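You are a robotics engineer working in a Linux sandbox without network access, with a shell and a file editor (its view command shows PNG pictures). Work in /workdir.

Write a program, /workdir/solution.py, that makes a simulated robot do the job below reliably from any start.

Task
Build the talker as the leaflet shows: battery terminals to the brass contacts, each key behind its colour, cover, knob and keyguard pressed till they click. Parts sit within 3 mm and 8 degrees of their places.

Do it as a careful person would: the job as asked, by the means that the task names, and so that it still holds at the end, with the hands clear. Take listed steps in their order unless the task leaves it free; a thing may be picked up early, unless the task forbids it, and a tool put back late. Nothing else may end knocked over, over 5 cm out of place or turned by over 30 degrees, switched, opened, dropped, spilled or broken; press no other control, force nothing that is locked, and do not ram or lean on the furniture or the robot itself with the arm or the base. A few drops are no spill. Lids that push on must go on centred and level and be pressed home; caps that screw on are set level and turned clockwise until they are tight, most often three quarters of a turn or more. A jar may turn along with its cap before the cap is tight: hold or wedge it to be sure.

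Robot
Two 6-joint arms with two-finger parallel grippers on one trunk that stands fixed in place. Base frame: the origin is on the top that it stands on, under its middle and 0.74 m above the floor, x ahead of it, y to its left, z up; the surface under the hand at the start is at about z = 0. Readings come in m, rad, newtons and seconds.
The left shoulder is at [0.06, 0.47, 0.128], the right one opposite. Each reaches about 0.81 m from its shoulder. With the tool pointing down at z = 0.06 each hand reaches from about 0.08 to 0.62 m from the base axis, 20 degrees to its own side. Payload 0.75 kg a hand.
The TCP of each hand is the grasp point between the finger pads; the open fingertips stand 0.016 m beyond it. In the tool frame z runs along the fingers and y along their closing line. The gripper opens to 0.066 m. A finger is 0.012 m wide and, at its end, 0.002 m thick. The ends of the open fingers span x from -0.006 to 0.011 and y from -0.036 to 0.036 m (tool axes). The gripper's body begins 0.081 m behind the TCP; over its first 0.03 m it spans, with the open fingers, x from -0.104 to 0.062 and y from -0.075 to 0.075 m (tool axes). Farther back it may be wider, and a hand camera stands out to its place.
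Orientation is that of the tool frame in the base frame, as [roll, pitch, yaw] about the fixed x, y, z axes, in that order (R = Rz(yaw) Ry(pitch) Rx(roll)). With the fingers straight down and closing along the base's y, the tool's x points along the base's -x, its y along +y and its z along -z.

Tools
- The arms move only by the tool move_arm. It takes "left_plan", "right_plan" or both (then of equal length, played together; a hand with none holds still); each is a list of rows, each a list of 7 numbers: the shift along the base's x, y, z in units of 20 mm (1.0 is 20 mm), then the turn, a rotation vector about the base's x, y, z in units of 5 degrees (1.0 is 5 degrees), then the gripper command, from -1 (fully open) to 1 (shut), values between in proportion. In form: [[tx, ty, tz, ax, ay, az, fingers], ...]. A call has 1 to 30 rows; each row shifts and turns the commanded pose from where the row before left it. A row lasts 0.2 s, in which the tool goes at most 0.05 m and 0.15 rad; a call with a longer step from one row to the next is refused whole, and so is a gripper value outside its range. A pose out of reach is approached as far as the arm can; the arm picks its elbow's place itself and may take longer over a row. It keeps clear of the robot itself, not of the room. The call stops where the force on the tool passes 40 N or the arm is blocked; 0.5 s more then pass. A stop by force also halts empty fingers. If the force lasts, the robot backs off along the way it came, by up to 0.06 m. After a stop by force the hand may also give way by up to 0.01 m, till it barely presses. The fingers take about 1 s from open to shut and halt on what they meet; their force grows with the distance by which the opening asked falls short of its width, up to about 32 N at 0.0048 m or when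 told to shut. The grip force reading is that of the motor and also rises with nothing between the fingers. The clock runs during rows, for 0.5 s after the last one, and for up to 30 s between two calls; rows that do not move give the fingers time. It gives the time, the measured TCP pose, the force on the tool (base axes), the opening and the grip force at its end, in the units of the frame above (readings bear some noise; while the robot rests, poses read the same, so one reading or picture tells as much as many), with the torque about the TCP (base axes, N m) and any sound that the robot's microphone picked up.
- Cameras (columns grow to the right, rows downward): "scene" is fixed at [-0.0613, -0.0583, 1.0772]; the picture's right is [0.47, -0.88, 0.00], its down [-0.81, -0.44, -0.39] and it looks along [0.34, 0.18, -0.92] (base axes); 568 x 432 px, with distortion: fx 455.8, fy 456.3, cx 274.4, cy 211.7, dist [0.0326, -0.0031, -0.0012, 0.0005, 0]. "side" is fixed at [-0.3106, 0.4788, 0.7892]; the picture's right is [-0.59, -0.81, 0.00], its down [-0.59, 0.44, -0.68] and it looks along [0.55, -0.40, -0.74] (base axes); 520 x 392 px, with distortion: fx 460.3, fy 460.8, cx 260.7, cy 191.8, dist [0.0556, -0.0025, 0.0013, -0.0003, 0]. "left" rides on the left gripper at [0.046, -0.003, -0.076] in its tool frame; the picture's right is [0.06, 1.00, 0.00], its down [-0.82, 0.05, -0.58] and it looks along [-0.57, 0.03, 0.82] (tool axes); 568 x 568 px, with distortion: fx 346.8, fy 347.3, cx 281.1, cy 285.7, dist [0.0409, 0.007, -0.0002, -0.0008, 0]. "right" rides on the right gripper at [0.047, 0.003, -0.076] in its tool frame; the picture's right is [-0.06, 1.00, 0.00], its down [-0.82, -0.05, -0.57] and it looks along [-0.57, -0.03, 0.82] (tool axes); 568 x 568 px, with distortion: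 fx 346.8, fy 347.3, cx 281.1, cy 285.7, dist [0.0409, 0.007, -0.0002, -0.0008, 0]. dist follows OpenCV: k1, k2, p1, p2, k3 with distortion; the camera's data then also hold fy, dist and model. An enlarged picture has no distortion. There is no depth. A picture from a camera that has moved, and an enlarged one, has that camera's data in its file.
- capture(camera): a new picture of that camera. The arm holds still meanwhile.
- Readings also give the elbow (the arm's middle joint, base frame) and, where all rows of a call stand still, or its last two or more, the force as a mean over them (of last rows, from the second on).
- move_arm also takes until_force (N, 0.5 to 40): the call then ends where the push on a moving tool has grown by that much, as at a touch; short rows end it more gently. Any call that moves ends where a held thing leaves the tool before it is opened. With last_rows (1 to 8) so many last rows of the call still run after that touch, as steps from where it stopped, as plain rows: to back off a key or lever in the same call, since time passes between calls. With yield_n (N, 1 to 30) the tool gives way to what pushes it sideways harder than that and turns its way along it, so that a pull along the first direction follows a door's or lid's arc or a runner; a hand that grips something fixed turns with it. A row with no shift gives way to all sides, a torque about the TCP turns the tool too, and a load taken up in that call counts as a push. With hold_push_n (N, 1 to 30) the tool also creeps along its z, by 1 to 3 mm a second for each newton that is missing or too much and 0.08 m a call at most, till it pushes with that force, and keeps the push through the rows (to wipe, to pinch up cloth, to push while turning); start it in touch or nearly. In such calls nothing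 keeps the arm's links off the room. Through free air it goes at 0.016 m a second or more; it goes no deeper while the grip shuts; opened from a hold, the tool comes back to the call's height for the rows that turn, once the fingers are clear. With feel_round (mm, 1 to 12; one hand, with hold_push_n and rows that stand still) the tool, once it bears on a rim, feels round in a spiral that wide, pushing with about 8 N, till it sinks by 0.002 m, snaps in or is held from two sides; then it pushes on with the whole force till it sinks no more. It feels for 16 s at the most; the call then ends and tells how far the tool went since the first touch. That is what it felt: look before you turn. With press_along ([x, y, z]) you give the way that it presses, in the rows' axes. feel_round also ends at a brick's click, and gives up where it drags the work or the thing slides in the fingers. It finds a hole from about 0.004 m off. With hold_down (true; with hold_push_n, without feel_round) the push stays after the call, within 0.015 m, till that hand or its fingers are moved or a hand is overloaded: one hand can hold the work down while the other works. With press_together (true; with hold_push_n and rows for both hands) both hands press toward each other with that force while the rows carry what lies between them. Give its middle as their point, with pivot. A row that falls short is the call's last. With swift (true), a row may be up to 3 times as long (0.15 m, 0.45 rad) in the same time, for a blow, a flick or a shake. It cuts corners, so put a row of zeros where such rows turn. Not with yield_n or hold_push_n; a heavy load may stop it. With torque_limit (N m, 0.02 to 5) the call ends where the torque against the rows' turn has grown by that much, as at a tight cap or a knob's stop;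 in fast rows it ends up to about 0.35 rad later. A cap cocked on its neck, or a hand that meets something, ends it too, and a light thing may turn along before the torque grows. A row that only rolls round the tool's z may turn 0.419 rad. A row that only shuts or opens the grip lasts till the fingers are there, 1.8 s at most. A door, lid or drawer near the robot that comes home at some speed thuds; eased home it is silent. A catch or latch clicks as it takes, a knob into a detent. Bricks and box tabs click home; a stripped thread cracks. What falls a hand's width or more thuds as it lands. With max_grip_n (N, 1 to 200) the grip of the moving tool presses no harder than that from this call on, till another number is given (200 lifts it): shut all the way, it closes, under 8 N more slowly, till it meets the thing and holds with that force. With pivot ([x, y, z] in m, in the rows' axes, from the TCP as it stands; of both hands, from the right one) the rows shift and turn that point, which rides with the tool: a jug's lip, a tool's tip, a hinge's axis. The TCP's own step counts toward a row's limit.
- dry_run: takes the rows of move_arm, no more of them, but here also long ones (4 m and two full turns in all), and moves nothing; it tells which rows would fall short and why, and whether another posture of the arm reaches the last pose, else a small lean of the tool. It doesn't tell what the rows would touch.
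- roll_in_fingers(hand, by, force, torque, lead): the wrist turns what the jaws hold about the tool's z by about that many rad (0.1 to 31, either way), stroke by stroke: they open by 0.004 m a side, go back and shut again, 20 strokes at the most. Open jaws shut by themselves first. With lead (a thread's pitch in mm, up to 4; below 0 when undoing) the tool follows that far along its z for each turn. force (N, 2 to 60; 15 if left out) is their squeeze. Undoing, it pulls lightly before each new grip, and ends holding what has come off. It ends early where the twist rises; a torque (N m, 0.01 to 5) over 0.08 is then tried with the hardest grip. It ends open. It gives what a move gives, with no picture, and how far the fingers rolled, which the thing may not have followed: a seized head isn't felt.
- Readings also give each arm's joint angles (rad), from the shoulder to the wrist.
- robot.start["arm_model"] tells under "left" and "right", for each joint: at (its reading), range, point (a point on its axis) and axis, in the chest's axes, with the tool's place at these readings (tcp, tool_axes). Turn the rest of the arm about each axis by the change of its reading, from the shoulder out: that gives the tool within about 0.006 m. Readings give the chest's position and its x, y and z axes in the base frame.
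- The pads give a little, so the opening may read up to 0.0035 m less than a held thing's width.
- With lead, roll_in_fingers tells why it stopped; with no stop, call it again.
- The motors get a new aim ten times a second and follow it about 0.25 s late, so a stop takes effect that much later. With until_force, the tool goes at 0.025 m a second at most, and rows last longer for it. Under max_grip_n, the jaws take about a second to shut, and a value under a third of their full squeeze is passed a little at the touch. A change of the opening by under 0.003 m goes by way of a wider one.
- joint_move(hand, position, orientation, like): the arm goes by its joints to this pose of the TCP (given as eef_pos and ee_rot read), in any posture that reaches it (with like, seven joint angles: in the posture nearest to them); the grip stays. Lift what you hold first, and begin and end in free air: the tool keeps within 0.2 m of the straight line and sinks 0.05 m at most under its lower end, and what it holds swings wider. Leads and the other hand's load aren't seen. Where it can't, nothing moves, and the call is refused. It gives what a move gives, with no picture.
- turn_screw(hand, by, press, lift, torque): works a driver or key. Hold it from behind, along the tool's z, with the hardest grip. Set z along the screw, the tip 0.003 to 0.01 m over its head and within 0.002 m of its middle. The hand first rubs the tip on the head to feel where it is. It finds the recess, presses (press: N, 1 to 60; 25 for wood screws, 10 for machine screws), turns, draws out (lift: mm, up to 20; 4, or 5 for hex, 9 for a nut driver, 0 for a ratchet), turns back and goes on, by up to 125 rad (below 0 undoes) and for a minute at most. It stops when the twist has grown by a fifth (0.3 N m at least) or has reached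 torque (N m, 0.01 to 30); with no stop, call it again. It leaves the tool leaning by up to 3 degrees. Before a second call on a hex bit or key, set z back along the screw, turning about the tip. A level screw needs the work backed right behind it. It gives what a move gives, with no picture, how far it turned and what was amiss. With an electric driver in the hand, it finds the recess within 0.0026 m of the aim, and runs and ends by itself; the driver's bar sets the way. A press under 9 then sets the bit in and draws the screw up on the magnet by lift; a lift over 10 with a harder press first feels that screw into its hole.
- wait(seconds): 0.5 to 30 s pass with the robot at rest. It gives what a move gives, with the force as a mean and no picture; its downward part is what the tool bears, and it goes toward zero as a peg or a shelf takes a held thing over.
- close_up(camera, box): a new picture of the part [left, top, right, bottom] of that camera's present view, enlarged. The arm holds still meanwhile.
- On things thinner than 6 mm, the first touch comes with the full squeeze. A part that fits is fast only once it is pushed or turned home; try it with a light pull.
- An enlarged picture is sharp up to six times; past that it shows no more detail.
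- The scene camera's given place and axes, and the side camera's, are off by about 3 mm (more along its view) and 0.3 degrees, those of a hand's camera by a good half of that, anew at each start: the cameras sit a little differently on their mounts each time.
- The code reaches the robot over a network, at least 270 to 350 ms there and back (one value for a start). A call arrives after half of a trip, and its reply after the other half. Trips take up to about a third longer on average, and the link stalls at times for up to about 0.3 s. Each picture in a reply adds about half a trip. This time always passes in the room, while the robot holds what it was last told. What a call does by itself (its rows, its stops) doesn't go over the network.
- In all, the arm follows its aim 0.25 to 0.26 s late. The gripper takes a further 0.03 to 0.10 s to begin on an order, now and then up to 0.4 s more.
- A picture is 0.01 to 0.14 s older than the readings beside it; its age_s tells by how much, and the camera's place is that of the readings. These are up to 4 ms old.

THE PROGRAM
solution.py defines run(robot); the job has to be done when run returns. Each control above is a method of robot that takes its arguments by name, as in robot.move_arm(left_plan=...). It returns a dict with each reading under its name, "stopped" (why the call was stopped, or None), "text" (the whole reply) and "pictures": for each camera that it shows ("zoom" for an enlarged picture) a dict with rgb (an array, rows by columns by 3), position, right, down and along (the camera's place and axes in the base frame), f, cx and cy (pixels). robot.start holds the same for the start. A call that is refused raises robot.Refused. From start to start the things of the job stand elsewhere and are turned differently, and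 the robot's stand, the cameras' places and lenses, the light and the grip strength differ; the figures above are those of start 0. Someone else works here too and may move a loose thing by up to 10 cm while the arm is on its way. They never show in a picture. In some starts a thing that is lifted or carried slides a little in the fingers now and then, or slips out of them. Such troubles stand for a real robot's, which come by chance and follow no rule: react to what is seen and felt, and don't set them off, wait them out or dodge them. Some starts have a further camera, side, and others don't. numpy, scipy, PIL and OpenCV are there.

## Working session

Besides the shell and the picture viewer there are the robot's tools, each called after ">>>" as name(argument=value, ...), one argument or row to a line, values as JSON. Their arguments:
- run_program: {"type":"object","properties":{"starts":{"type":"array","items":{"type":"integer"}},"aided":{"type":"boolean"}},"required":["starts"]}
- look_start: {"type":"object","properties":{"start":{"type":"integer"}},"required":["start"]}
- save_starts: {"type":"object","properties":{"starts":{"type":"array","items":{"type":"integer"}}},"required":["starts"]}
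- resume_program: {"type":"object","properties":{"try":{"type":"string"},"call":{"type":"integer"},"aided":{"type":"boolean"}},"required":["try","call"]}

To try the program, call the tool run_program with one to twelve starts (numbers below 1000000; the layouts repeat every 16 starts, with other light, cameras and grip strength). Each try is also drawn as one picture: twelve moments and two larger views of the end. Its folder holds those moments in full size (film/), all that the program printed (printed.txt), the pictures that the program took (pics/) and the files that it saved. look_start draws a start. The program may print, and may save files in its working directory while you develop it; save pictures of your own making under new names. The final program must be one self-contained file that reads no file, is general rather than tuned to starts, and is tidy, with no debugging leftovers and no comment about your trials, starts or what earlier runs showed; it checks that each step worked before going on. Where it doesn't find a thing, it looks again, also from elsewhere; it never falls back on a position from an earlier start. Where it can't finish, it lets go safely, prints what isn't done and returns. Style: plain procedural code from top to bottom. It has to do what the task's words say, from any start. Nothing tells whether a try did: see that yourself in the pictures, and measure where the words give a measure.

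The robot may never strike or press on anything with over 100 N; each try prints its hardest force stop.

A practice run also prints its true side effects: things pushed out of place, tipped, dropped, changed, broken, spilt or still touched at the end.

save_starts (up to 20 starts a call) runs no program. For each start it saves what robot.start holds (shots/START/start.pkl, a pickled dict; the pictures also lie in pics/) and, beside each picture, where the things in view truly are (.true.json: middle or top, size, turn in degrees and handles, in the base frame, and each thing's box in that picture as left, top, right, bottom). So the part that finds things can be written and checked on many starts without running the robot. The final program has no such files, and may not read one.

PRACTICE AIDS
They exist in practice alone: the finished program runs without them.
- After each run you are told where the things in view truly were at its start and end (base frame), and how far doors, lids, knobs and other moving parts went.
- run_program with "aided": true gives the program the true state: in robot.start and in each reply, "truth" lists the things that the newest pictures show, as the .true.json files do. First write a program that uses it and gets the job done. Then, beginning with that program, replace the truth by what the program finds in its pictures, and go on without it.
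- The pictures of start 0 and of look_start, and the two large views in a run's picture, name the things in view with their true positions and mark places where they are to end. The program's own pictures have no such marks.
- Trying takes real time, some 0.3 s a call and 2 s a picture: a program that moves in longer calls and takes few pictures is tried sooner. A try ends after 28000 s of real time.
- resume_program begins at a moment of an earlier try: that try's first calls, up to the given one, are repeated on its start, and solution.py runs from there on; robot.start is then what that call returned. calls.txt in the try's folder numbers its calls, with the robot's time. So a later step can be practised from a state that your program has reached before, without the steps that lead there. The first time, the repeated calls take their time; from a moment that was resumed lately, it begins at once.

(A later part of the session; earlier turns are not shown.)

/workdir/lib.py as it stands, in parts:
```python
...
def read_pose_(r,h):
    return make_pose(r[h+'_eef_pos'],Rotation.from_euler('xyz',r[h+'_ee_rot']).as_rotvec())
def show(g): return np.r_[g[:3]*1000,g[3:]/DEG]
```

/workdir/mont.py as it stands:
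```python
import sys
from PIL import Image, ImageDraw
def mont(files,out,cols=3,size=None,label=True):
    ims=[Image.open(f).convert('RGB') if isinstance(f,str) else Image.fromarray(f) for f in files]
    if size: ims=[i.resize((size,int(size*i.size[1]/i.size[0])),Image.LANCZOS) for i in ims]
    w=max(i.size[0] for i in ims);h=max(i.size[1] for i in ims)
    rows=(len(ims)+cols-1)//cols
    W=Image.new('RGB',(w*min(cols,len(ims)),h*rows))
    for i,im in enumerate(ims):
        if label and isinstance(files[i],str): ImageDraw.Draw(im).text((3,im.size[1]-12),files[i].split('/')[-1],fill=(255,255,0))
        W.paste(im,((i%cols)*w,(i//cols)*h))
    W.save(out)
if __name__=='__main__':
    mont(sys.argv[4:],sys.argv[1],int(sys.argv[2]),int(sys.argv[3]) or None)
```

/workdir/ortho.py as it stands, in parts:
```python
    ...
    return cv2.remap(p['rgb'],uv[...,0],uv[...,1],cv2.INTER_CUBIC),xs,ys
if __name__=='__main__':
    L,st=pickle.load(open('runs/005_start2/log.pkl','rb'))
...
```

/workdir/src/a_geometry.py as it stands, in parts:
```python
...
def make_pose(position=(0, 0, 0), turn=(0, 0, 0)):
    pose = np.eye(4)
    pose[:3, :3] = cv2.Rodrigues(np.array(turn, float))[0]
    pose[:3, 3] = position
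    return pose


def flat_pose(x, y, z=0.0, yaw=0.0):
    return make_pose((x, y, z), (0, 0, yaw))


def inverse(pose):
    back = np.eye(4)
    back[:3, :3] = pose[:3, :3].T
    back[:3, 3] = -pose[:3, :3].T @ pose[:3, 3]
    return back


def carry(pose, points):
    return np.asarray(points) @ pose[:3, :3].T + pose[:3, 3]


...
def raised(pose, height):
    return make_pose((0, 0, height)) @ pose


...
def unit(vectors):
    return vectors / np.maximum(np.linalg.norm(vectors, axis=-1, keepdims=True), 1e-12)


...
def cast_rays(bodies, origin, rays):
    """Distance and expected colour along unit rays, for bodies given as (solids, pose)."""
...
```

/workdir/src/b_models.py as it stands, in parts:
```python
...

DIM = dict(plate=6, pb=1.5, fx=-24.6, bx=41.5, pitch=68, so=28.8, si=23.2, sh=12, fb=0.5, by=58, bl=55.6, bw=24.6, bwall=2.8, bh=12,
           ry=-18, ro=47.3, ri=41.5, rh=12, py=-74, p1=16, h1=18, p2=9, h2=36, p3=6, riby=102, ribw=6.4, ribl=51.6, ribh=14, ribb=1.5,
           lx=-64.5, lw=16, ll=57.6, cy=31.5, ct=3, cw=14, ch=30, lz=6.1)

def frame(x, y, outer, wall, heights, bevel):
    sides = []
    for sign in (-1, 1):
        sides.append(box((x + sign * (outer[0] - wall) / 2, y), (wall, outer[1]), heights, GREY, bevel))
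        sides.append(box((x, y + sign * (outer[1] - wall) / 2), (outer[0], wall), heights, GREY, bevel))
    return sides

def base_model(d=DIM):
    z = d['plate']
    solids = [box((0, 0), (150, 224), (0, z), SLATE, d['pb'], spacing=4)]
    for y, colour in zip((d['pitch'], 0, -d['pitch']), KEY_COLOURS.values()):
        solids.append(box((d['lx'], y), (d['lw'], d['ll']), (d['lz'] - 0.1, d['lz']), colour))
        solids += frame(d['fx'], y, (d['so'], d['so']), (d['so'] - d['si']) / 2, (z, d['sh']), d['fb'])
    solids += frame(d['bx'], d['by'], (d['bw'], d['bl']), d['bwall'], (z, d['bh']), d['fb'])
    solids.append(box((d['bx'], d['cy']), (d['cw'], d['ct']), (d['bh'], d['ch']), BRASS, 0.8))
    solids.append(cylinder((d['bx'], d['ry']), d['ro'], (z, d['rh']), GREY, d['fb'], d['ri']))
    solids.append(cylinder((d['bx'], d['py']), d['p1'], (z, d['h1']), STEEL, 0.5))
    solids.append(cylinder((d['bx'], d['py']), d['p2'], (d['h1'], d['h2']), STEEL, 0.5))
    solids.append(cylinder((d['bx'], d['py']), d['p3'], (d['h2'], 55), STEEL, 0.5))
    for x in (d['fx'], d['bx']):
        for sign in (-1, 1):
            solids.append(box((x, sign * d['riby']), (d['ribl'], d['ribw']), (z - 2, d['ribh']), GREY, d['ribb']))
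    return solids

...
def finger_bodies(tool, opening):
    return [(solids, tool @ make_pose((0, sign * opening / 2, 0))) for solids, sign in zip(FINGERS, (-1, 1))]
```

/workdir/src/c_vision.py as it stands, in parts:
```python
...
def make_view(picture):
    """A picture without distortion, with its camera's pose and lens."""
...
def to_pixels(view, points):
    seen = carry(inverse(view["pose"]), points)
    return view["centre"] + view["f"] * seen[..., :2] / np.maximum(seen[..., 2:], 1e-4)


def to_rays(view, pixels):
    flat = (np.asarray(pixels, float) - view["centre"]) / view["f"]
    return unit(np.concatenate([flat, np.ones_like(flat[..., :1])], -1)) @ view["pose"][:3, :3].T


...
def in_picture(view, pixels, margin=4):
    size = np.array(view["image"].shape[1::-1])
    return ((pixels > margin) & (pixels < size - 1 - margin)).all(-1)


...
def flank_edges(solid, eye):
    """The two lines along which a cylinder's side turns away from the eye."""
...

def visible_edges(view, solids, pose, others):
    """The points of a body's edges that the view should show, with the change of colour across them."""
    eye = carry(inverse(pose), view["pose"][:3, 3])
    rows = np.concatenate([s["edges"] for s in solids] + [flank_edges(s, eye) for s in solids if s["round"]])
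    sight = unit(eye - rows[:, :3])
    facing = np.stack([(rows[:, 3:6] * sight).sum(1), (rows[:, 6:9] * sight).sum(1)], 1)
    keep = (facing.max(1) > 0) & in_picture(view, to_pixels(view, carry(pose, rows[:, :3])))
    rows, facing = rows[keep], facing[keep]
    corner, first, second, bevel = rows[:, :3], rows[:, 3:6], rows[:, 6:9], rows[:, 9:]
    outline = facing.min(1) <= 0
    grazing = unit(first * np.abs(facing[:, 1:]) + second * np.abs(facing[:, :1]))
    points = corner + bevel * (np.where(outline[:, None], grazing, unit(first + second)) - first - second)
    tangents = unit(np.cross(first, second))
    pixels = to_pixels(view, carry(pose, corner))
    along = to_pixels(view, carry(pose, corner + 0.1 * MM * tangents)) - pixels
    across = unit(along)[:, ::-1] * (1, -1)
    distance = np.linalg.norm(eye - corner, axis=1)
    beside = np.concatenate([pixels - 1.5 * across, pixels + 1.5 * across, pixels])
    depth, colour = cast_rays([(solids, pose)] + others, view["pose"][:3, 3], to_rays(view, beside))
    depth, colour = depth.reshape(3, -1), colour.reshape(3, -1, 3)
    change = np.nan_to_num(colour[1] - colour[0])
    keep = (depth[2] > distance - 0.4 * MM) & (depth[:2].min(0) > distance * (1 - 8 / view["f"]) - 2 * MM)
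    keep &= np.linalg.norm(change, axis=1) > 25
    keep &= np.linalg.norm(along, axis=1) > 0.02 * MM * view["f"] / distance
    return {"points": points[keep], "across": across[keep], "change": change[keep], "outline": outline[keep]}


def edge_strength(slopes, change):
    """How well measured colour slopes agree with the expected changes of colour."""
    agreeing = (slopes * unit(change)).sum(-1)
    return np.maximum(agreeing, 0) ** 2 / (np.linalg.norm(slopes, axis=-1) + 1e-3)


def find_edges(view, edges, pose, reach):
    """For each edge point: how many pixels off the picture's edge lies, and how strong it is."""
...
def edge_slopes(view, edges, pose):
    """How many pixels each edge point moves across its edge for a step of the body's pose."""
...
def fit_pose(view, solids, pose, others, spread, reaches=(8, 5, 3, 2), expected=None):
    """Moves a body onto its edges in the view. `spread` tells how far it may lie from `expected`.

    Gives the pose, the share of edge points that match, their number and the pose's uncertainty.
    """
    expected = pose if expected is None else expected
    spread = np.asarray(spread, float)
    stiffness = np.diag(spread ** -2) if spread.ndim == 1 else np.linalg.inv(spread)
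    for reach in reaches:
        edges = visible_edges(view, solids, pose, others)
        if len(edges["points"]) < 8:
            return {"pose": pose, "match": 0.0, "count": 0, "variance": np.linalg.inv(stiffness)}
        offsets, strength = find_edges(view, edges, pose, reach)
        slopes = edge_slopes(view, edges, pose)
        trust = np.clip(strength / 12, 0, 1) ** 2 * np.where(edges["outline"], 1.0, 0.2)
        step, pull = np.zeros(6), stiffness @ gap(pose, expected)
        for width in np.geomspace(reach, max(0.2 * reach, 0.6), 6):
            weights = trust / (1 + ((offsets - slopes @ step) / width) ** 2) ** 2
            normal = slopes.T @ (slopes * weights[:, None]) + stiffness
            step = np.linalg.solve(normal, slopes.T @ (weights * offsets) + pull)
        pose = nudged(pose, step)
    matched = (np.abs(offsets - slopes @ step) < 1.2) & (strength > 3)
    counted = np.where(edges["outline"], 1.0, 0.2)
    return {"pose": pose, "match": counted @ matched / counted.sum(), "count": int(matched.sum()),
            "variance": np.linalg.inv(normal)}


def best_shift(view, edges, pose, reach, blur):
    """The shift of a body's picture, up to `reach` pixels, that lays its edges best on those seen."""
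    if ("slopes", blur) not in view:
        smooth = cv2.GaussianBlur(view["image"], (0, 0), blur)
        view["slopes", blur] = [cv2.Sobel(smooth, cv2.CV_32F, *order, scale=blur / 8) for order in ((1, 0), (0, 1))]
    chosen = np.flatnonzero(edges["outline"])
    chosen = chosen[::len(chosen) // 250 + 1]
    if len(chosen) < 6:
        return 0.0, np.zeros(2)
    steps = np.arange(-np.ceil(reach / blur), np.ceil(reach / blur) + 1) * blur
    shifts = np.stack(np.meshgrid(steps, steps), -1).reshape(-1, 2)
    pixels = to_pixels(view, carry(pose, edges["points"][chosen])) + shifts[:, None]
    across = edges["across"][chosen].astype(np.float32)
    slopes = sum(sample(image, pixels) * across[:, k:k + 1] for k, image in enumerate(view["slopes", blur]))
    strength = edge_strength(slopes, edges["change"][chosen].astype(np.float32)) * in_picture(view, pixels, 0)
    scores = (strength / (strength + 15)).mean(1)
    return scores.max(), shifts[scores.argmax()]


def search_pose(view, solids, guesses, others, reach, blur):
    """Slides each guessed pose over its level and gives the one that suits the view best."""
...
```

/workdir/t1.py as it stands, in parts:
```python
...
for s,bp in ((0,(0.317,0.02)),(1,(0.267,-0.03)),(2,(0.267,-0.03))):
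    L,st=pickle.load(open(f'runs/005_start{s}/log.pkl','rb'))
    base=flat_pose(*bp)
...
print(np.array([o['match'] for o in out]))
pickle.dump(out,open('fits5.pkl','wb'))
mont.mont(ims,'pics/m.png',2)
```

View /workdir/pics/m.png

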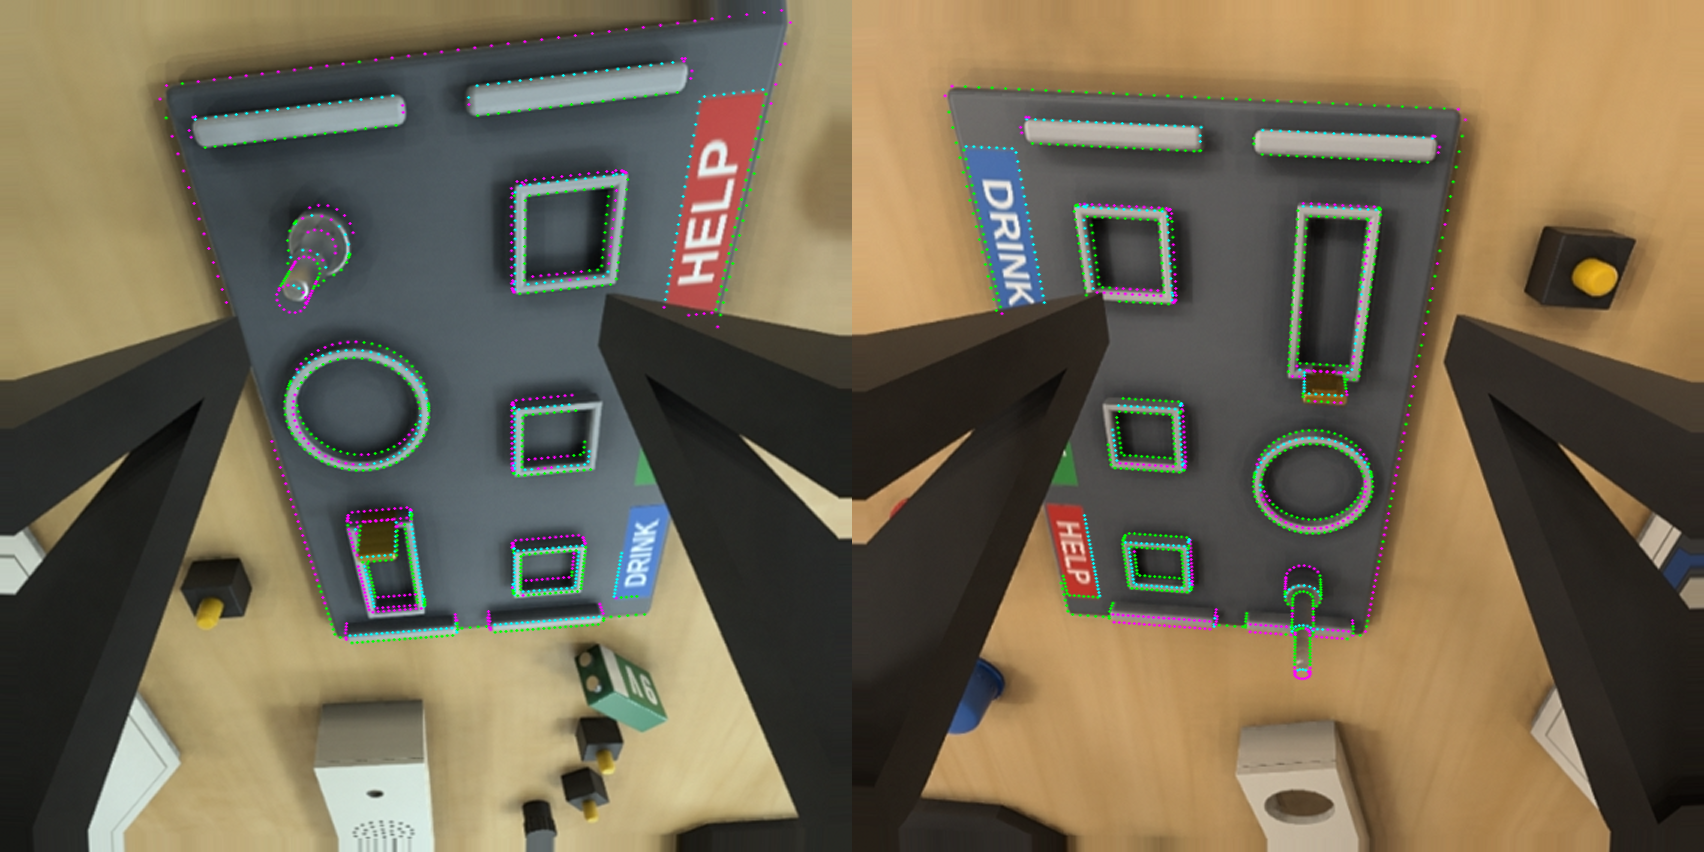

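```bash
cd /workdir && python3 - <<'EOF'
import re
s=open('src/c_vision.py').read()
a=s.index('def visible_edges'); b=s.index('def edge_strength')
s=s[:a]+'''def edge_points(solids, eye):
    """A body's edge rows, where each rounded edge appears from the eye, and how crisp it is (0: turned away)."""
    rows = np.concatenate([s["edges"] for s in solids] + [flank_edges(s, eye) for s in solids if s["round"]])
    corner, first, second, bevel = rows[:, :3], rows[:, 3:6], rows[:, 6:9], rows[:, 9:]
    sight = unit(eye - corner)
    facing = np.stack([(first * sight).sum(1), (second * sight).sum(1)], 1)
    outline = facing.min(1) <= 0
    grazing = unit(first * np.abs(facing[:, 1:]) + second * np.abs(facing[:, :1]))
    points = corner + bevel * (np.where(outline[:, None], grazing, unit(first + second)) - first - second)
    crisp = np.where(outline | (bevel[:, 0] == 0), 1.0, 0.15) * (facing.max(1) > 0)
    return rows, points, crisp


def visible_edges(view, solids, pose, others):
    """The points of a body's edges that the view should show, with the change of colour across them."""
    eye = carry(inverse(pose), view["pose"][:3, 3])
    rows, points, crisp = edge_points(solids, eye)
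    keep = (crisp > 0) & in_picture(view, to_pixels(view, carry(pose, points)), 12)
    rows, points, crisp = rows[keep], points[keep], crisp[keep]
    corner, tangents = rows[:, :3], unit(np.cross(rows[:, 3:6], rows[:, 6:9]))
    pixels = to_pixels(view, carry(pose, corner))
    along = to_pixels(view, carry(pose, corner + 0.1 * MM * tangents)) - pixels
    across = unit(along)[:, ::-1] * (1, -1)
    distance = np.linalg.norm(eye - corner, axis=1)
    beside = np.concatenate([pixels - 1.5 * across, pixels + 1.5 * across, pixels])
    depth, colour = cast_rays([(solids, pose)] + others, view["pose"][:3, 3], to_rays(view, beside))
    depth, colour = depth.reshape(3, -1), colour.reshape(3, -1, 3)
    change = np.nan_to_num(colour[1] - colour[0])
    keep = (depth[2] > distance - 0.4 * MM) & (depth[:2].min(0) > distance * (1 - 8 / view["f"]) - 2 * MM)
    keep &= np.linalg.norm(change, axis=1) > 25
    keep &= np.linalg.norm(along, axis=1) > 0.02 * MM * view["f"] / distance
    in_shadow = (rows[:, 8] < -0.5) & (depth[:2].max(0) < distance + 3 * MM)
    crisp = np.where(in_shadow, 0.15, crisp)
    return {"points": points[keep], "across": across[keep], "change": change[keep], "crisp": crisp[keep]}


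'''+s[b:]
s=s.replace('np.where(edges["outline"], 1.0, 0.2)\n        step','edges["crisp"]\n        step')
s=s.replace('''    counted = np.where(edges["outline"], 1.0, 0.2)
    return {"pose": pose, "match": counted @ matched / counted.sum()''','''    return {"pose": pose, "match": edges["crisp"] @ matched / edges["crisp"].sum()''')
s=s.replace('np.flatnonzero(edges["outline"])','np.flatnonzero(edges["crisp"] > 0.5)')
open('src/c_vision.py','w').write(s)
s=open('src/b_models.py').read()
s=s.replace("(150, 224)","(d['PX'], d['PY'])").replace("DIM = dict(","DIM = dict(PX=150,PY=224,h3=55,").replace("(d['h2'], 55)","(d['h2'], d['h3'])")
open('src/b_models.py','w').write(s)
EOF
cat > ba.py <<'EOF'
from lib import *
from scipy.spatial import cKDTree
def bundle(model,dim,obs,fixed=(),iters=5,reach=(4,3,2,2,2),spread=[.02]*3+[.1]*3,prior=1.0):
    """obs: list of dict(view,pose,oth)"""
    dim=dict(dim);keys=[k for k in dim if k not in fixed]
    for it in range(iters):
        rc=reach[min(it,len(reach)-1)]
        for k in keys: dim[k]+=1e-3*np.random.rand()
        M=model(dim);Ms=[model({**dim,k:dim[k]+1e-6}) for k in keys]
        H=np.eye(len(keys))*prior;g=np.zeros(len(keys));ms=[];rs=[]
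        for o in obs:
            v=o['view'];sp=np.array(o.get('spread',spread))
            f=fit_pose(v,M,o['pose'],o['oth'],sp,(rc,));o['pose']=p=f['pose'];ms.append(f['match'])
            e=visible_edges(v,M,p,o['oth'])
            if len(e['points'])<10: continue
            off,st=find_edges(v,e,p,rc);J=edge_slopes(v,e,p)
            eye=carry(inverse(p),v['pose'][:3,3]);P=edge_points(M,eye)[1];idx=cKDTree(P).query(e['points'])[1]
            D=np.stack([((edge_points(m,eye)[1]-P)[idx]@p[:3,:3].T*J[:,:3]).sum(1)/1e-6 for m in Ms],1)
            w=np.clip(st/12,0,1)**2*e['crisp']/(1+(off/(0.4*rc))**2)**2*(abs(D).max(1)<100)
            A=J.T@(J*w[:,None])+np.diag(sp**-2.);Bm=J.T@(D*w[:,None]);Ai=np.linalg.inv(A)
            H+=D.T@(D*w[:,None])-Bm.T@Ai@Bm;g+=D.T@(w*off)-Bm.T@Ai@(J.T@(w*off))
            rs.append(np.sqrt((w*off**2).sum()/w.sum()))
        d=np.linalg.solve(H,g)*1.3
        for k,x in zip(keys,d): dim[k]+=float(np.clip(x,-1.5,1.5))
        if it in (0,iters-1): print(it,round(np.mean(ms),3),round(np.mean(rs),3),round(abs(d).max(),2))
    sd=np.sqrt(np.diag(np.linalg.inv(H)))
    print(', '.join(f'{k}={dim[k]:.2f}' for k in dim))
    print('weak:',[k for k,s in zip(keys,sd) if s>0.15])
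    return dim
if __name__=='__main__':
    F=pickle.load(open('fits5.pkl','rb'))
    Ls={s:pickle.load(open(f'runs/005_start{s}/log.pkl','rb'))[0] for s in range(3)}
    obs=[dict(o,view=make_view(Ls[o['s']][o['i']]['pic'])) for o in F if o['h'] in('left','right')][::2]
    d=bundle(base_model,DIM,obs,fixed=('pitch','lz'),iters=12,reach=(5,4,4,3,3,3,2))
EOF
time python3 ba.py
```

```text
0 0.778 0.652 3.57
11 0.916 0.22 0.01
PX=149.79, PY=223.50, h3=49.86, plate=5.19, pb=2.76, fx=-23.80, bx=42.30, pitch=68.00, so=28.76, si=23.12, sh=11.90, fb=1.01, by=58.06, bl=55.68, bw=24.92, bwall=3.02, bh=13.42, ry=-17.97, ro=47.36, ri=40.97, rh=11.28, py=-74.08, p1=15.93, h1=17.10, p2=8.93, h2=35.63, p3=5.96, riby=101.64, ribw=6.02, ribl=50.61, ribh=12.15, ribb=1.67, lx=-63.70, lw=15.69, ll=56.95, cy=30.81, ct=3.51, cw=12.95, ch=29.22, lz=6.10
weak: ['h2']
real	1m37.256s
user	2m40.582s
sys	0m0.874s
```

```bash
cd /workdir && python3 - <<'EOF'
s=open('src/b_models.py').read()
a=s.index('DIM = dict('); b=s.index('def frame')
s=s[:a]+'''DIM = dict(PX=149.79, PY=223.50, h3=49.86, plate=6, pb=2.76, fx=-23.80, bx=42.30, pitch=68.00, so=28.76, si=23.12, sh=11.90, fb=1.01, by=58.06, bl=55.68, bw=24.92, bwall=3.02, bh=13.42, ry=-17.97, ro=47.36, ri=40.97, rh=11.28, py=-74.08, p1=15.93, h1=17.10, p2=8.93, h2=35.63, p3=5.96, riby=101.64, ribw=6.02, ribl=50.61, ribh=12.15, ribb=1.67, lx=-63.70, lw=15.69, ll=56.95, cy=30.81, ct=3.51, cw=12.95, ch=29.22, lz=6.10)

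'''+s[b:]
open('src/b_models.py','w').write(s)
EOF
cat > src/d_kinematics.py <<'EOF'
# ---------------------------------------------------------------- the arms' geometry

JOINTS = [0, 1, 3, 4, 5, 6]


def read_chain(start, hand):
    model = start["arm_model"][hand]
    chest = make_pose(start["chest position"])
    chest[:3, :3] = Rotation.from_matrix(np.array(start["chest axes"]).T).as_matrix()
    tool = make_pose(model["tcp"])
    tool[:3, :3] = Rotation.from_matrix(np.array(model["tool_axes"]).T).as_matrix()
    return {"at": np.array(model["at"])[JOINTS], "range": np.array(model["range"])[JOINTS],
            "points": carry(chest, model["point"])[JOINTS], "tool": chest @ tool,
            "axes": unit(np.array(model["axis"])[JOINTS] @ chest[:3, :3].T)}


def forward(chain, angles):
    """The tool's pose at these joint angles, its rate with each of them, and where the joints lie."""
    moved, points, axes = np.eye(4), [], []
    for point, axis, turn in zip(chain["points"], chain["axes"], angles - chain["at"]):
        points.append(carry(moved, point))
        axes.append(moved[:3, :3] @ axis)
        joint = make_pose(turn=axis * turn)
        joint[:3, 3] = point - joint[:3, :3] @ point
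        moved = moved @ joint
    tool, points, axes = moved @ chain["tool"], np.array(points), np.array(axes)
    return tool, np.r_[np.cross(axes, tool[:3, 3] - points).T, axes.T], points


def joint_angles(chain, pose, near):
    """The joint angles next to `near` that give the pose, or None."""
    angles = np.array(near, float)
    for _ in range(40):
        tool, rates, _ = forward(chain, angles)
        miss = gap(tool, pose)
        if np.abs(miss).max() < 1e-6:
            return angles
        step = np.linalg.solve(rates.T @ rates + 1e-6 * np.eye(6), rates.T @ miss)
        angles += step / max(1.0, np.abs(step).max() / 0.3)
    return None


EOF
cat > t2.py <<'EOF'
from lib import *
import os
B=base_model()
F=pickle.load(open('fits5.pkl','rb'))
D={s:pickle.load(open(f'runs/005_start{s}/log.pkl','rb')) for s in range(3)}
if not os.path.exists('fits5b.pkl'):
    for o in F:
        v=make_view(D[o['s']][0][o['i']]['pic'])
        f=fit_pose(v,B,o['pose'],o['oth'],[.02]*3+[.1]*3,(4,3,2,2));o['pose']=f['pose'];o['match']=f['match']
    pickle.dump(F,open('fits5b.pkl','wb'))
F=pickle.load(open('fits5b.pkl','rb'))
for s in range(3):
  for h in ('left','right'):
    ch=read_chain(D[s][1],h)
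    if s==0: print('axes check',show(gap(ch['tool'],read_pose_(D[s][1],h))))
    A=[];b=[]
    for o in F:
        if o['s']!=s or o['h']!=h: continue
        e=D[s][0][o['i']];T=read_pose_(e['r'],h)
        true=o['base']@inverse(o['pose'])@T
        q0=np.array(e['r'][h+'_joint angles'])[JOINTS]
        q=joint_angles(ch,T,q0);qt=joint_angles(ch,true,q0)
        g=gap(T,true);J=forward(ch,q)[1]
        if s==1 and (h=='left' or o['i']%3==0): print(h,q,show(g),'fk',show(gap(forward(ch,q0)[0],T))[:3])
        R=T[:3,:3];Z=np.zeros((3,3))
        A.append(np.c_[J,np.block([[R,Z],[Z,R]]),np.eye(6)]);b.append(g)
    W=np.array([1000]*3+[1/DEG*3]*3)
    for cols in (range(6),range(12),range(18),range(6,18)):
        AA=np.concatenate([a*W[:,None] for a in A])[:,list(cols)];bb=np.concatenate([x*W for x in b])
        x=np.linalg.solve(AA.T@AA+np.eye(len(cols))*100,AA.T@bb)
        r=((bb-AA@x).reshape(-1,6)/W)
        print(s,h,len(cols),'rms',show(r.std(0)), x[:6]/DEG if cols==range(12) else '', show(x[6:12]) if cols==range(12) else '')
EOF
python3 t2.py
```

```text
axes check [ 0.2   0.1  -0.   -0.03  0.05 -0.01]
0 left 6 rms [0.84 1.03 0.35 0.11 0.14 0.03]  
0 left 12 rms [0.33 0.64 0.36 0.11 0.12 0.03] [-1.72  0.04  0.44  2.52  1.38 -0.78] [-0.52  1.3   0.73 -0.12 -0.04  0.78]
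0 left 18 rms [0.23 0.21 0.14 0.1  0.09 0.04]  
0 left 12 rms [0.47 0.76 0.64 0.17 0.11 0.3 ]  
axes check [ 0.    0.    0.1  -0.03  0.    0.03]
0 right 6 rms [0.84 1.35 0.45 0.14 0.16 0.06]  
0 right 12 rms [0.37 0.74 0.42 0.09 0.09 0.03] [-0.29 -0.83  1.23  2.17 -1.98  0.7 ] [-0.54 -1.38  4.85 -0.34 -0.    0.7 ]
0 right 18 rms [0.21 0.31 0.25 0.05 0.06 0.02]  
0 right 12 rms [0.63 0.46 0.42 0.12 0.14 0.4 ]  
left [ 1.33  0.53  1.12 -0.01  1.5   1.33] [ 0.67  1.99 -0.37 -0.37  0.46  3.86] fk [-0.2  -0.19 -0.06]
left [1.33 0.48 1.15 0.01 1.49 1.33] [ 0.58  2.21 -0.62 -0.33  0.59  3.83] fk [-0.64  0.29 -0.45]
left [ 1.3   0.95  0.23 -0.01  1.96  1.74] [-0.12  2.69 -0.37 -0.13  0.41  3.74] fk [-0.48 -0.38  0.34]
left [ 1.34  0.83  0.79 -0.15  1.54  2.31] [-0.94  2.41 -0.59 -0.7   0.26  3.91] fk [-0.21  0.06  0.33]
left [ 1.23  0.9   0.56 -0.03  1.71  2.72] [-1.52  2.28 -0.54 -0.06  0.47  3.83] fk [-0.41 -0.21 -0.12]
left [ 1.25  0.94  0.4  -0.15  1.82  2.71] [-1.64  2.8  -0.93 -0.52  0.36  3.84] fk [0.21 0.11 0.08]
left [ 1.26  0.89  0.7  -0.02  1.59  1.97] [-0.42  2.31 -0.65 -0.31  0.14  3.83] fk [-0.28  0.1  -0.04]
left [ 1.31  0.79  0.89 -0.08  1.61  1.24] [ 0.63  1.09 -0.38 -0.34 -0.03  3.87] fk [0.11 0.29 0.05]
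left [1.29 0.44 1.23 0.01 1.5  0.43] [ 1.13  0.76 -0.49 -0.31  0.5   3.87] fk [-0.22  0.39 -0.6 ]
left [ 1.18  0.55  1.04 -0.03  1.68 -0.46] [ 0.65 -0.73 -0.71 -0.11  0.45  3.87] fk [ 0.13 -0.18  0.54]
left [ 1.08  0.54  1.19  0.02  1.44 -0.56] [ 1.09 -0.99 -0.97 -0.04  0.93  3.88] fk [-0.41  0.25 -0.28]
left [ 1.07  0.45  1.27  0.12  1.53 -0.06] [ 1.13 -0.74 -1.11  0.39  0.53  3.87] fk [0.42 0.47 0.09]
left [1.23 0.45 1.39 0.01 1.3  0.63] [ 0.72 -0.03 -0.91 -0.12  0.44  3.99] fk [0.2  0.39 0.54]
left [1.26 0.7  0.84 0.09 1.66 1.19] [ 0.83  1.91 -0.62  0.16  0.33  3.77] fk [ 0.23 -0.13  0.5 ]
left [ 1.3   0.71  0.68 -0.    1.75  1.23] [ 0.6   2.55 -0.63 -0.25  0.53  3.8 ] fk [-0.13  0.38  0.32]
left [1.3  0.45 1.4  0.06 1.2  1.22] [ 1.05  1.33 -0.78 -0.33  0.85  3.84] fk [-0.27  0.27  0.24]
left [ 1.34  0.51  1.06 -0.    1.57  1.27] [ 0.63  2.27 -0.67 -0.35  0.49  3.84] fk [-0.    0.49  0.38]
left [ 1.31  0.76  0.89 -0.06  1.58  1.23] [ 0.45  1.32 -0.31 -0.37  0.22  3.87] fk [-0.11  0.12  0.02]
1 left 6 rms [1.05 1.3  0.26 0.13 0.17 0.07]  
1 left 12 rms [0.27 0.41 0.2  0.1  0.11 0.06] [-0.18 -0.06 -0.24  0.6   0.41  1.83] [-1.24  1.47  2.38  0.19 -0.09 -1.83]
1 left 18 rms [0.22 0.24 0.17 0.09 0.1  0.03]  
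1 left 12 rms [0.26 0.45 0.16 0.09 0.09 0.06]  
right [1.19 0.5  1.16 0.05 1.51 1.19] [ 1.08 -0.33 -5.93  0.25  0.2  -0.57] fk [-0.21  0.13 -0.6 ]
right [ 1.02  0.34  1.28  0.03  1.54 -0.55] [ 2.44  2.   -6.81  0.07  0.7  -0.59] fk [-0.1  -0.03 -0.29]
right [ 1.21  0.35  1.45 -0.06  1.34  1.22] [ 1.53  0.5  -5.98  0.27  0.14 -0.58] fk [-0.1  -0.27 -0.42]
right [ 1.17  0.72  0.97 -0.03  1.51  2.74] [-1.32 -0.21 -6.02  0.12  0.12 -0.58] fk [-0.92 -0.04 -0.72]
right [ 1.27  0.49  1.18 -0.05  1.61  1.27] [ 1.28 -0.24 -5.71  0.27 -0.03 -0.63] fk [-0.2  -0.05 -0.15]
right [ 1.21  0.41  1.25 -0.    1.5   1.21] [ 1.56 -0.26 -6.04  0.26  0.17 -0.61] fk [-0.57 -0.04  0.58]
1 right 6 rms [1.06 1.66 0.48 0.12 0.2  0.1 ]  
1 right 12 rms [0.33 0.43 0.35 0.08 0.13 0.05] [-0.    0.31 -0.76  0.17  0.47  0.28] [-1.28 -1.28  7.33 -0.22  0.02  0.28]
1 right 18 rms [0.38 0.26 0.28 0.09 0.11 0.02]  
1 right 12 rms [0.37 0.57 0.26 0.08 0.12 0.05]  
2 left 6 rms [0.83 1.41 0.99 0.18 0.11 0.06]  
2 left 12 rms [0.44 0.98 0.9  0.17 0.13 0.06] [-1.13  0.95 -1.19 -0.39  3.7   0.23] [-1.75  0.5  -0.91 -0.03  0.08 -0.23]
2 left 18 rms [0.29 0.42 0.71 0.13 0.08 0.06]  
2 left 12 rms [0.67 0.86 1.15 0.19 0.26 0.32]  
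2 right 6 rms [1.08 1.84 0.78 0.1  0.13 0.04]  
2 right 12 rms [0.25 0.52 0.59 0.08 0.12 0.03] [-1.52  0.69 -0.13  1.19  1.58  0.05] [-2.64 -0.71  2.37  0.12 -0.05  0.05]
2 right 18 rms [0.2  0.13 0.15 0.06 0.07 0.02]  
2 right 12 rms [0.44 0.45 0.5  0.16 0.14 0.14]  
```

```bash
cd /workdir && cat > exp2.py <<'EOF'
import pickle
LOG=[]
def rp(r,h): return make_pose(r[h+'_eef_pos'],Rotation.from_euler('xyz',r[h+'_ee_rot']).as_rotvec())
def down(p,yaw,pitch=0): return flat_pose(*p,yaw*DEG)@make_pose(turn=(0,np.pi+pitch*DEG,0))
def run(robot):
    cmd={h:rp(robot.start,h) for h in ('left','right')}
    ch={h:read_chain(robot.start,h) for h in cmd}
    def go(h,T,g=-1,tag='',pic=False,zoom=None):
        d=gap(cmd[h],T)
        n=int(max(np.linalg.norm(d[:3])/0.03,np.linalg.norm(d[3:])/0.13))+1
        r=robot.move_arm(**{h+'_plan':[list(d[:3]/n/0.02)+list(d[3:]/DEG/n/5)+[g]]*n})
        cmd[h]=T
        e=dict(h=h,tag=tag,r={k:v for k,v in r.items() if k!='pictures'},cmd=T)
        if pic: e['pic']=robot.capture(camera=h)['pictures'][h]
        if zoom is not None: e['zoom']=robot.close_up(camera=h,box=zoom)['pictures']['zoom']
        LOG.append(e)
        return r
    th=robot.start['truth']
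    b=[t for t in th if t['name']=='talker base'][0]['centre']
    rng=np.random.default_rng(0)
    go('right',down([0.3,-0.5,0.25],0))
    h='left'
    T=down([b[0]-0.02,b[1]+0.06,0.09],-90)
    r=go(h,raised(T,0.05));r=go(h,T)
    q=joint_angles(ch[h],T,np.array(r[h+'_joint angles'])[JOINTS])
    amp=np.array([0.012,0.03,0.04,0.03,0.03,0.03])
    for k,s in enumerate(np.r_[np.linspace(0,1,9),np.linspace(1,-1,17),np.linspace(-1,1,17),-1,1,0,-1,0,1,0.5,0,-0.5,-1]):
        go(h,forward(ch[h],q+s*amp*[1,1,-1,1,1,1])[0],tag='sweep',pic=k%2==0)
    for g in (-0.7,-0.3,0.3,1,-1):
        go(h,down([0.25,0.45,0.2],0),tag='x');go(h,cmd[h],g,tag='finger',pic=True)
    for k in range(70):
        a=rng.uniform(-1.2,0.5);d=rng.uniform(0.2,0.56)
        T=down([0.06+d*np.cos(a),0.47+d*np.sin(a),0.11],a/DEG+rng.uniform(-60,60),rng.uniform(-5,5))
        if T[0,3]>0.33 and T[1,3]<0.35: continue
        go(h,T,tag='rand')
    for t in th:
        c=np.array(t['centre'])
        if t['name'] in('leaflet','green key','blue key'): continue
        if t['name']=='talker base': c=c+[0.042,-0.074,0.01]
        hh='left' if c[1]>0.05 else 'right'
        if hh!=h: go(h,down([0.3,0.5 if h=='left' else -0.5,0.2],0));h=hh
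        d=c[:2]-ch[h]['points'][0][:2]
        if not 0.22<np.linalg.norm(d)<0.55 or c[0]<0.12 or (c[0]>0.38 and abs(c[1])<0.15): continue
        a=np.arctan2(d[1],d[0])/DEG
        for yaw,z,back in ((0,0.04,0.0),(-50,0.06,0.06),(50,0.05,-0.02)):
            T=down([c[0],c[1],t['foot_top_z'][1]+z+0.01],a+yaw)@make_pose((0.02+back,0,0))
            go(h,raised(T,0.04));go(h,T,tag=t['name'],pic=True,zoom=[140,100,430,390]);LOG[-1]['thing']=t
    pickle.dump((LOG,{k:v for k,v in robot.start.items() if k!='pictures'}),open('log.pkl','wb'))
EOF
cat src/*.py exp2.py > solution.py
```

```text
(no output)
```

>>> run_program(
  starts=[3,0],
  aided=true,
)

```text
start 3: the program ran to its end; ended at 428 s after 273 calls; force stops 0; side effects: none; picture: runs/006_start3/film.png
truly, at the start (base frame, m): block battery middle [0.14, 0.18, 0.013], turned -99.0 degrees; small speaker middle [0.138, 0.064, 0.01], turned -37.0 degrees; key switch middle [0.248, 0.278, 0.013], turned -62.0 degrees; blue key middle [0.144, -0.218, 0.013], turned -59.0 degrees; key switch middle [0.265, 0.209, 0.013], turned -18.0 degrees; green key middle [0.204, -0.336, 0.013], turned -69.0 degrees; key switch middle [0.194, 0.128, 0.013], turned -104.0 degrees; red key middle [0.284, -0.183, 0.013], turned -157.0 degrees; speaker cover middle [0.397, 0.326, 0.017], turned -96.0 degrees; volume knob middle [0.29, 0.336, 0.01], turned 135.0 degrees; keyguard middle [0.385, -0.263, 0.014], turned -95.0 degrees; talker base middle [0.317, 0.02, 0.028], turned -90.0 degrees; leaflet middle [0.587, -0.043, 0.133], turned -95.0 degrees
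truly, at the end (base frame, m): block battery middle [0.14, 0.18, 0.013], turned -99.0 degrees; small speaker middle [0.138, 0.064, 0.01], turned -37.0 degrees; key switch middle [0.248, 0.278, 0.013], turned -62.0 degrees; blue key middle [0.144, -0.218, 0.013], turned -59.0 degrees; key switch middle [0.265, 0.209, 0.013], turned -18.0 degrees; green key middle [0.204, -0.336, 0.013], turned -69.0 degrees; key switch middle [0.194, 0.128, 0.013], turned -104.0 degrees; red key middle [0.284, -0.183, 0.013], turned -157.0 degrees; speaker cover middle [0.397, 0.326, 0.017], turned -96.0 degrees; volume knob middle [0.29, 0.336, 0.01], turned 135.0 degrees; keyguard middle [0.385, -0.263, 0.014], turned -95.0 degrees; talker base middle [0.317, 0.02, 0.028], turned -90.0 degrees; leaflet middle [0.587, -0.043, 0.133], turned -95.0 degrees

start 0: the program ran to its end; ended at 384 s after 239 calls; force stops 0; side effects: none; picture: runs/006_start0/film.png
truly, at the start (base frame, m): block battery middle [0.297, 0.178, 0.013], turned -71.0 degrees; small speaker middle [0.295, 0.305, 0.01], turned 171.0 degrees; key switch middle [0.591, 0.237, 0.013], turned -97.0 degrees; blue key middle [0.157, -0.242, 0.013], turned -92.0 degrees; key switch middle [0.178, -0.052, 0.013], turned 155.0 degrees; green key middle [0.183, -0.341, 0.013], turned -103.0 degrees; key switch middle [0.095, 0.35, 0.013], turned 150.0 degrees; red key middle [0.2, -0.144, 0.013], turned -109.0 degrees; speaker cover middle [0.398, 0.265, 0.017], turned -90.0 degrees; volume knob middle [0.198, 0.336, 0.01], turned 6.0 degrees; keyguard middle [0.364, -0.265, 0.014], turned -92.0 degrees; talker base middle [0.317, 0.02, 0.028], turned -90.0 degrees; leaflet middle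 [0.583, -0.085, 0.133], turned -79.0 degrees
truly, at the end (base frame, m): block battery middle [0.297, 0.178, 0.013], turned -71.0 degrees; small speaker middle [0.295, 0.305, 0.01], turned 171.0 degrees; key switch middle [0.591, 0.237, 0.013], turned -97.0 degrees; blue key middle [0.157, -0.242, 0.013], turned -92.0 degrees; key switch middle [0.178, -0.052, 0.013], turned 155.0 degrees; green key middle [0.183, -0.341, 0.013], turned -103.0 degrees; key switch middle [0.095, 0.35, 0.013], turned 150.0 degrees; red key middle [0.2, -0.144, 0.013], turned -109.0 degrees; speaker cover middle [0.477, 0.292, 0.017], turned -88.0 degrees; volume knob middle [0.198, 0.336, 0.01], turned 6.0 degrees; keyguard middle [0.364, -0.265, 0.014], turned -92.0 degrees; talker base middle [0.317, 0.02, 0.028], turned -90.0 degrees; leaflet middle [0.583, -0.085, 0.133], turned -79.0 degrees; jar peg middle [0.265, 0.905, 0.033], turned -90.0 degrees
```

```bash
cd /workdir && cat > t3.py <<'EOF'
from lib import *
try:
    import matplotlib; matplotlib.use('Agg'); import matplotlib.pyplot as plt
except Exception as e: print(e); plt=None
B=base_model()
def plot(series,W=280,H=220,title=''):
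    im=np.full((H,W,3),255,np.uint8)
    X=np.concatenate([s[0] for s in series]);Y=np.concatenate([s[1] for s in series])
    x0,x1,y0,y1=X.min(),X.max(),Y.min(),Y.max()
    f=lambda x,y:(int(35+(x-x0)/(x1-x0+1e-12)*(W-45)),int(H-18-(y-y0)/(y1-y0+1e-12)*(H-36)))
    if y0<0<y1: cv2.line(im,f(x0,0),f(x1,0),(200,200,200))
    for (x,y,line),c in zip(series,[(255,0,0),(0,0,255),(0,150,0),(0,0,0),(255,0,255),(0,180,180)]):
        for i in range(len(x)):
            cv2.circle(im,f(x[i],y[i]),2,c,-1)
            if line and i: cv2.line(im,f(x[i-1],y[i-1]),f(x[i],y[i]),c)
    for t,p in ((f'{y1:.3g}',(0,20)),(f'{y0:.3g}',(0,H-18)),(f'{x0:.3g}',(30,H-4)),(f'{x1:.3g}',(W-40,H-4)),(title,(60,10))): cv2.putText(im,t,p,0,0.38,(0,0,0))
    return im
if __name__=='__main__':
  S={};RR={};TT={}
  for s in (3,0):
    L,st=pickle.load(open(f'runs/006_start{s}/log.pkl','rb'));ch=read_chain(st,'left');base=flat_pose(0.317,0.02)
    rows=[];rr=[];tt=[];p=None
    for e in L:
        if e['tag'] not in('sweep','rand'): continue
        T=read_pose_(e['r'],'left');q0=np.array(e['r']['left_joint angles'])[JOINTS]
        q=joint_angles(ch,T,q0);qc=joint_angles(ch,e['cmd'],q0)
        if e['tag']=='sweep': rows.append(np.r_[qc,q])
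        else:
            P=forward(ch,q)[2]; rr.append(np.r_[qc,q,np.linalg.norm(T[:2,3]-P[0,:2])])
        if 'pic' in e:
            v=make_view(e['pic']);oth=finger_bodies(T,0.066)
            if p is None: p=search_pose(v,B,[base@flat_pose(0,0,0,a*DEG) for a in (-4,0,4)],oth,48,4)
            p=fit_pose(v,B,p,oth,[.02]*3+[.1]*3,(12,8,5,3,2,2))['pose']
            tt.append(show(gap(T,base@inverse(p)@T)))
    S[s]=np.array(rows);RR[s]=np.array(rr);TT[s]=np.array(tt)
  ims=[plot([((a[:,j]-a[0,j])*1e3,(a[:,6+j]-a[0,j])*1e3,1) for a in S.values()],title=f'q{j} vs cmd mrad') for j in range(6)]
  ims+=[plot([(a[:,12],(a[:,6+j]-a[:,j])*1e3,0) for a in RR.values()],title=f'lag{j} vs reach') for j in range(6)]
  ims+=[plot([(np.arange(len(a)),a[:,j]-a[:,j].mean(),1) for a in TT.values()],title=f'true-read {j}') for j in range(6)]
  mont.mont(ims,'pics/m.png',6)
EOF
python3 t3.py
```

```text
No module named 'matplotlib'
```

View /workdir/pics/m.png

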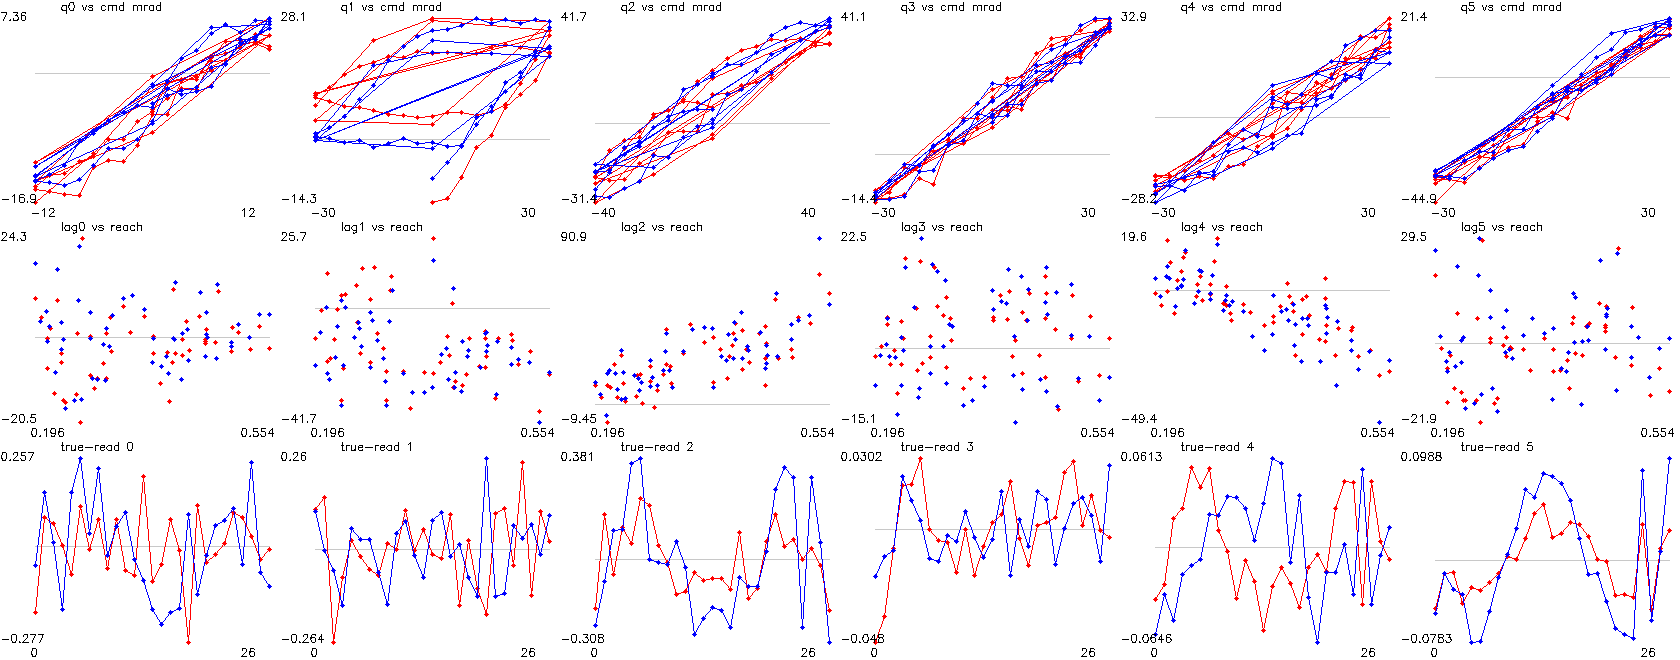

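```bash
cd /workdir && cat > exp3.py <<'EOF'
import pickle
LOG=[]
def rp(r,h): return make_pose(r[h+'_eef_pos'],Rotation.from_euler('xyz',r[h+'_ee_rot']).as_rotvec())
def down(p,yaw,pitch=0): return flat_pose(*p,yaw*DEG)@make_pose(turn=(0,np.pi+pitch*DEG,0))
def run(robot):
    cmd={h:rp(robot.start,h) for h in ('left','right')}
    ch={h:read_chain(robot.start,h) for h in cmd}
    def go(h,T,g=-1,tag='',n=None,still=0,**kw):
        d=gap(cmd[h],T)
        n=n or int(max(np.linalg.norm(d[:3])/0.03,np.linalg.norm(d[3:])/0.13))+1
        r=robot.move_arm(**{h+'_plan':[list(d[:3]/n/0.02)+list(d[3:]/DEG/n/5)+[g]]*n+[[0]*6+[g]]*still},**kw)
        cmd[h]=T
        LOG.append(dict(h=h,tag=tag,r={k:v for k,v in r.items() if k!='pictures'},cmd=T))
        return r
    def wait(h,t):
        r=robot.wait(seconds=t)
        LOG.append(dict(h=h,tag='wait',r={k:v for k,v in r.items() if k!='pictures'},cmd=cmd[h]))
    go('right',down([0.3,-0.5,0.25],0))
    h='left'
    T=down([0.297,0.08,0.09],-90)
    go(h,raised(T,0.05));go(h,T,tag='arrive')
    for k in range(3): wait(h,1)
    for k in range(6): go(h,T,tag='zero')
    for k in range(3): go(h,T,tag='zero5',n=5)
    for k in range(10): T=make_pose((0.0003,0,0))@T; go(h,T,tag='x+.3')
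    for k in range(12): T=make_pose((-0.0003,0,0))@T; go(h,T,tag='x-.3')
    for k in range(2): wait(h,2)
    for k in range(10): T=make_pose((0,0,-0.002))@T; go(h,T,tag='z-2')
    for k in range(6): T=make_pose((0,0.0005,0))@T; go(h,T,tag='y+.5')
    for k in range(5):
        go(h,raised(T,0.04),tag='');go(h,T,tag='down',n=5,still=2)
    pickle.dump((LOG,{k:v for k,v in robot.start.items() if k!='pictures'}),open('log.pkl','wb'))
EOF
cat src/*.py exp3.py > solution.py
cat > t4.py <<'EOF'
from lib import *
import sys
L,st=pickle.load(open(sys.argv[1]+'/log.pkl','rb'));ch=read_chain(st,'left')
T0=None
for e in L:
    if not e['tag']: continue
    T=read_pose_(e['r'],'left');q0=np.array(e['r']['left_joint angles'])[JOINTS]
    if T0 is None: T0=e['cmd']
    q=joint_angles(ch,T,q0);qc=joint_angles(ch,e['cmd'],q0)
    f=lambda a,n=1:' '.join(f'{x:.{n}f}' for x in a)
    print(e['tag'],e['r']['time_s'],'|',f(show(gap(T0,T))[:3]),'|',f((q-qc)*1000,0))
EOF
```

```text
(no output)
```

>>> run_program(
  starts=[3],
  aided=true,
)

```text
start 3: the program ran to its end; ended at 90 s after 65 calls; force stops 0; side effects: none; picture: runs/007_start3/film.png
truly, at the start (base frame, m): block battery middle [0.14, 0.18, 0.013], turned -99.0 degrees; small speaker middle [0.138, 0.064, 0.01], turned -37.0 degrees; key switch middle [0.248, 0.278, 0.013], turned -62.0 degrees; blue key middle [0.144, -0.218, 0.013], turned -59.0 degrees; key switch middle [0.265, 0.209, 0.013], turned -18.0 degrees; green key middle [0.204, -0.336, 0.013], turned -69.0 degrees; key switch middle [0.194, 0.128, 0.013], turned -104.0 degrees; red key middle [0.284, -0.183, 0.013], turned -157.0 degrees; speaker cover middle [0.397, 0.326, 0.017], turned -96.0 degrees; volume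 knob middle [0.29, 0.336, 0.01], turned 135.0 degrees; keyguard middle [0.385, -0.263, 0.014], turned -95.0 degrees; talker base middle [0.317, 0.02, 0.028], turned -90.0 degrees; leaflet middle [0.587, -0.043, 0.133], turned -95.0 degrees
truly, at the end (base frame, m): block battery middle [0.14, 0.18, 0.013], turned -99.0 degrees; small speaker middle [0.138, 0.064, 0.01], turned -37.0 degrees; key switch middle [0.248, 0.278, 0.013], turned -62.0 degrees; blue key middle [0.144, -0.218, 0.013], turned -59.0 degrees; key switch middle [0.265, 0.209, 0.013], turned -18.0 degrees; green key middle [0.204, -0.336, 0.013], turned -69.0 degrees; key switch middle [0.194, 0.128, 0.013], turned -104.0 degrees; red key middle [0.284, -0.183, 0.013], turned -157.0 degrees; speaker cover middle [0.397, 0.326, 0.017], turned -96.0 degrees; volume knob middle [0.29, 0.336, 0.01], turned 135.0 degrees; keyguard middle [0.385, -0.263, 0.014], turned -95.0 degrees; talker base middle [0.317, 0.02, 0.028], turned -90.0 degrees; leaflet middle [0.587, -0.043, 0.133], turned -95.0 degrees
```

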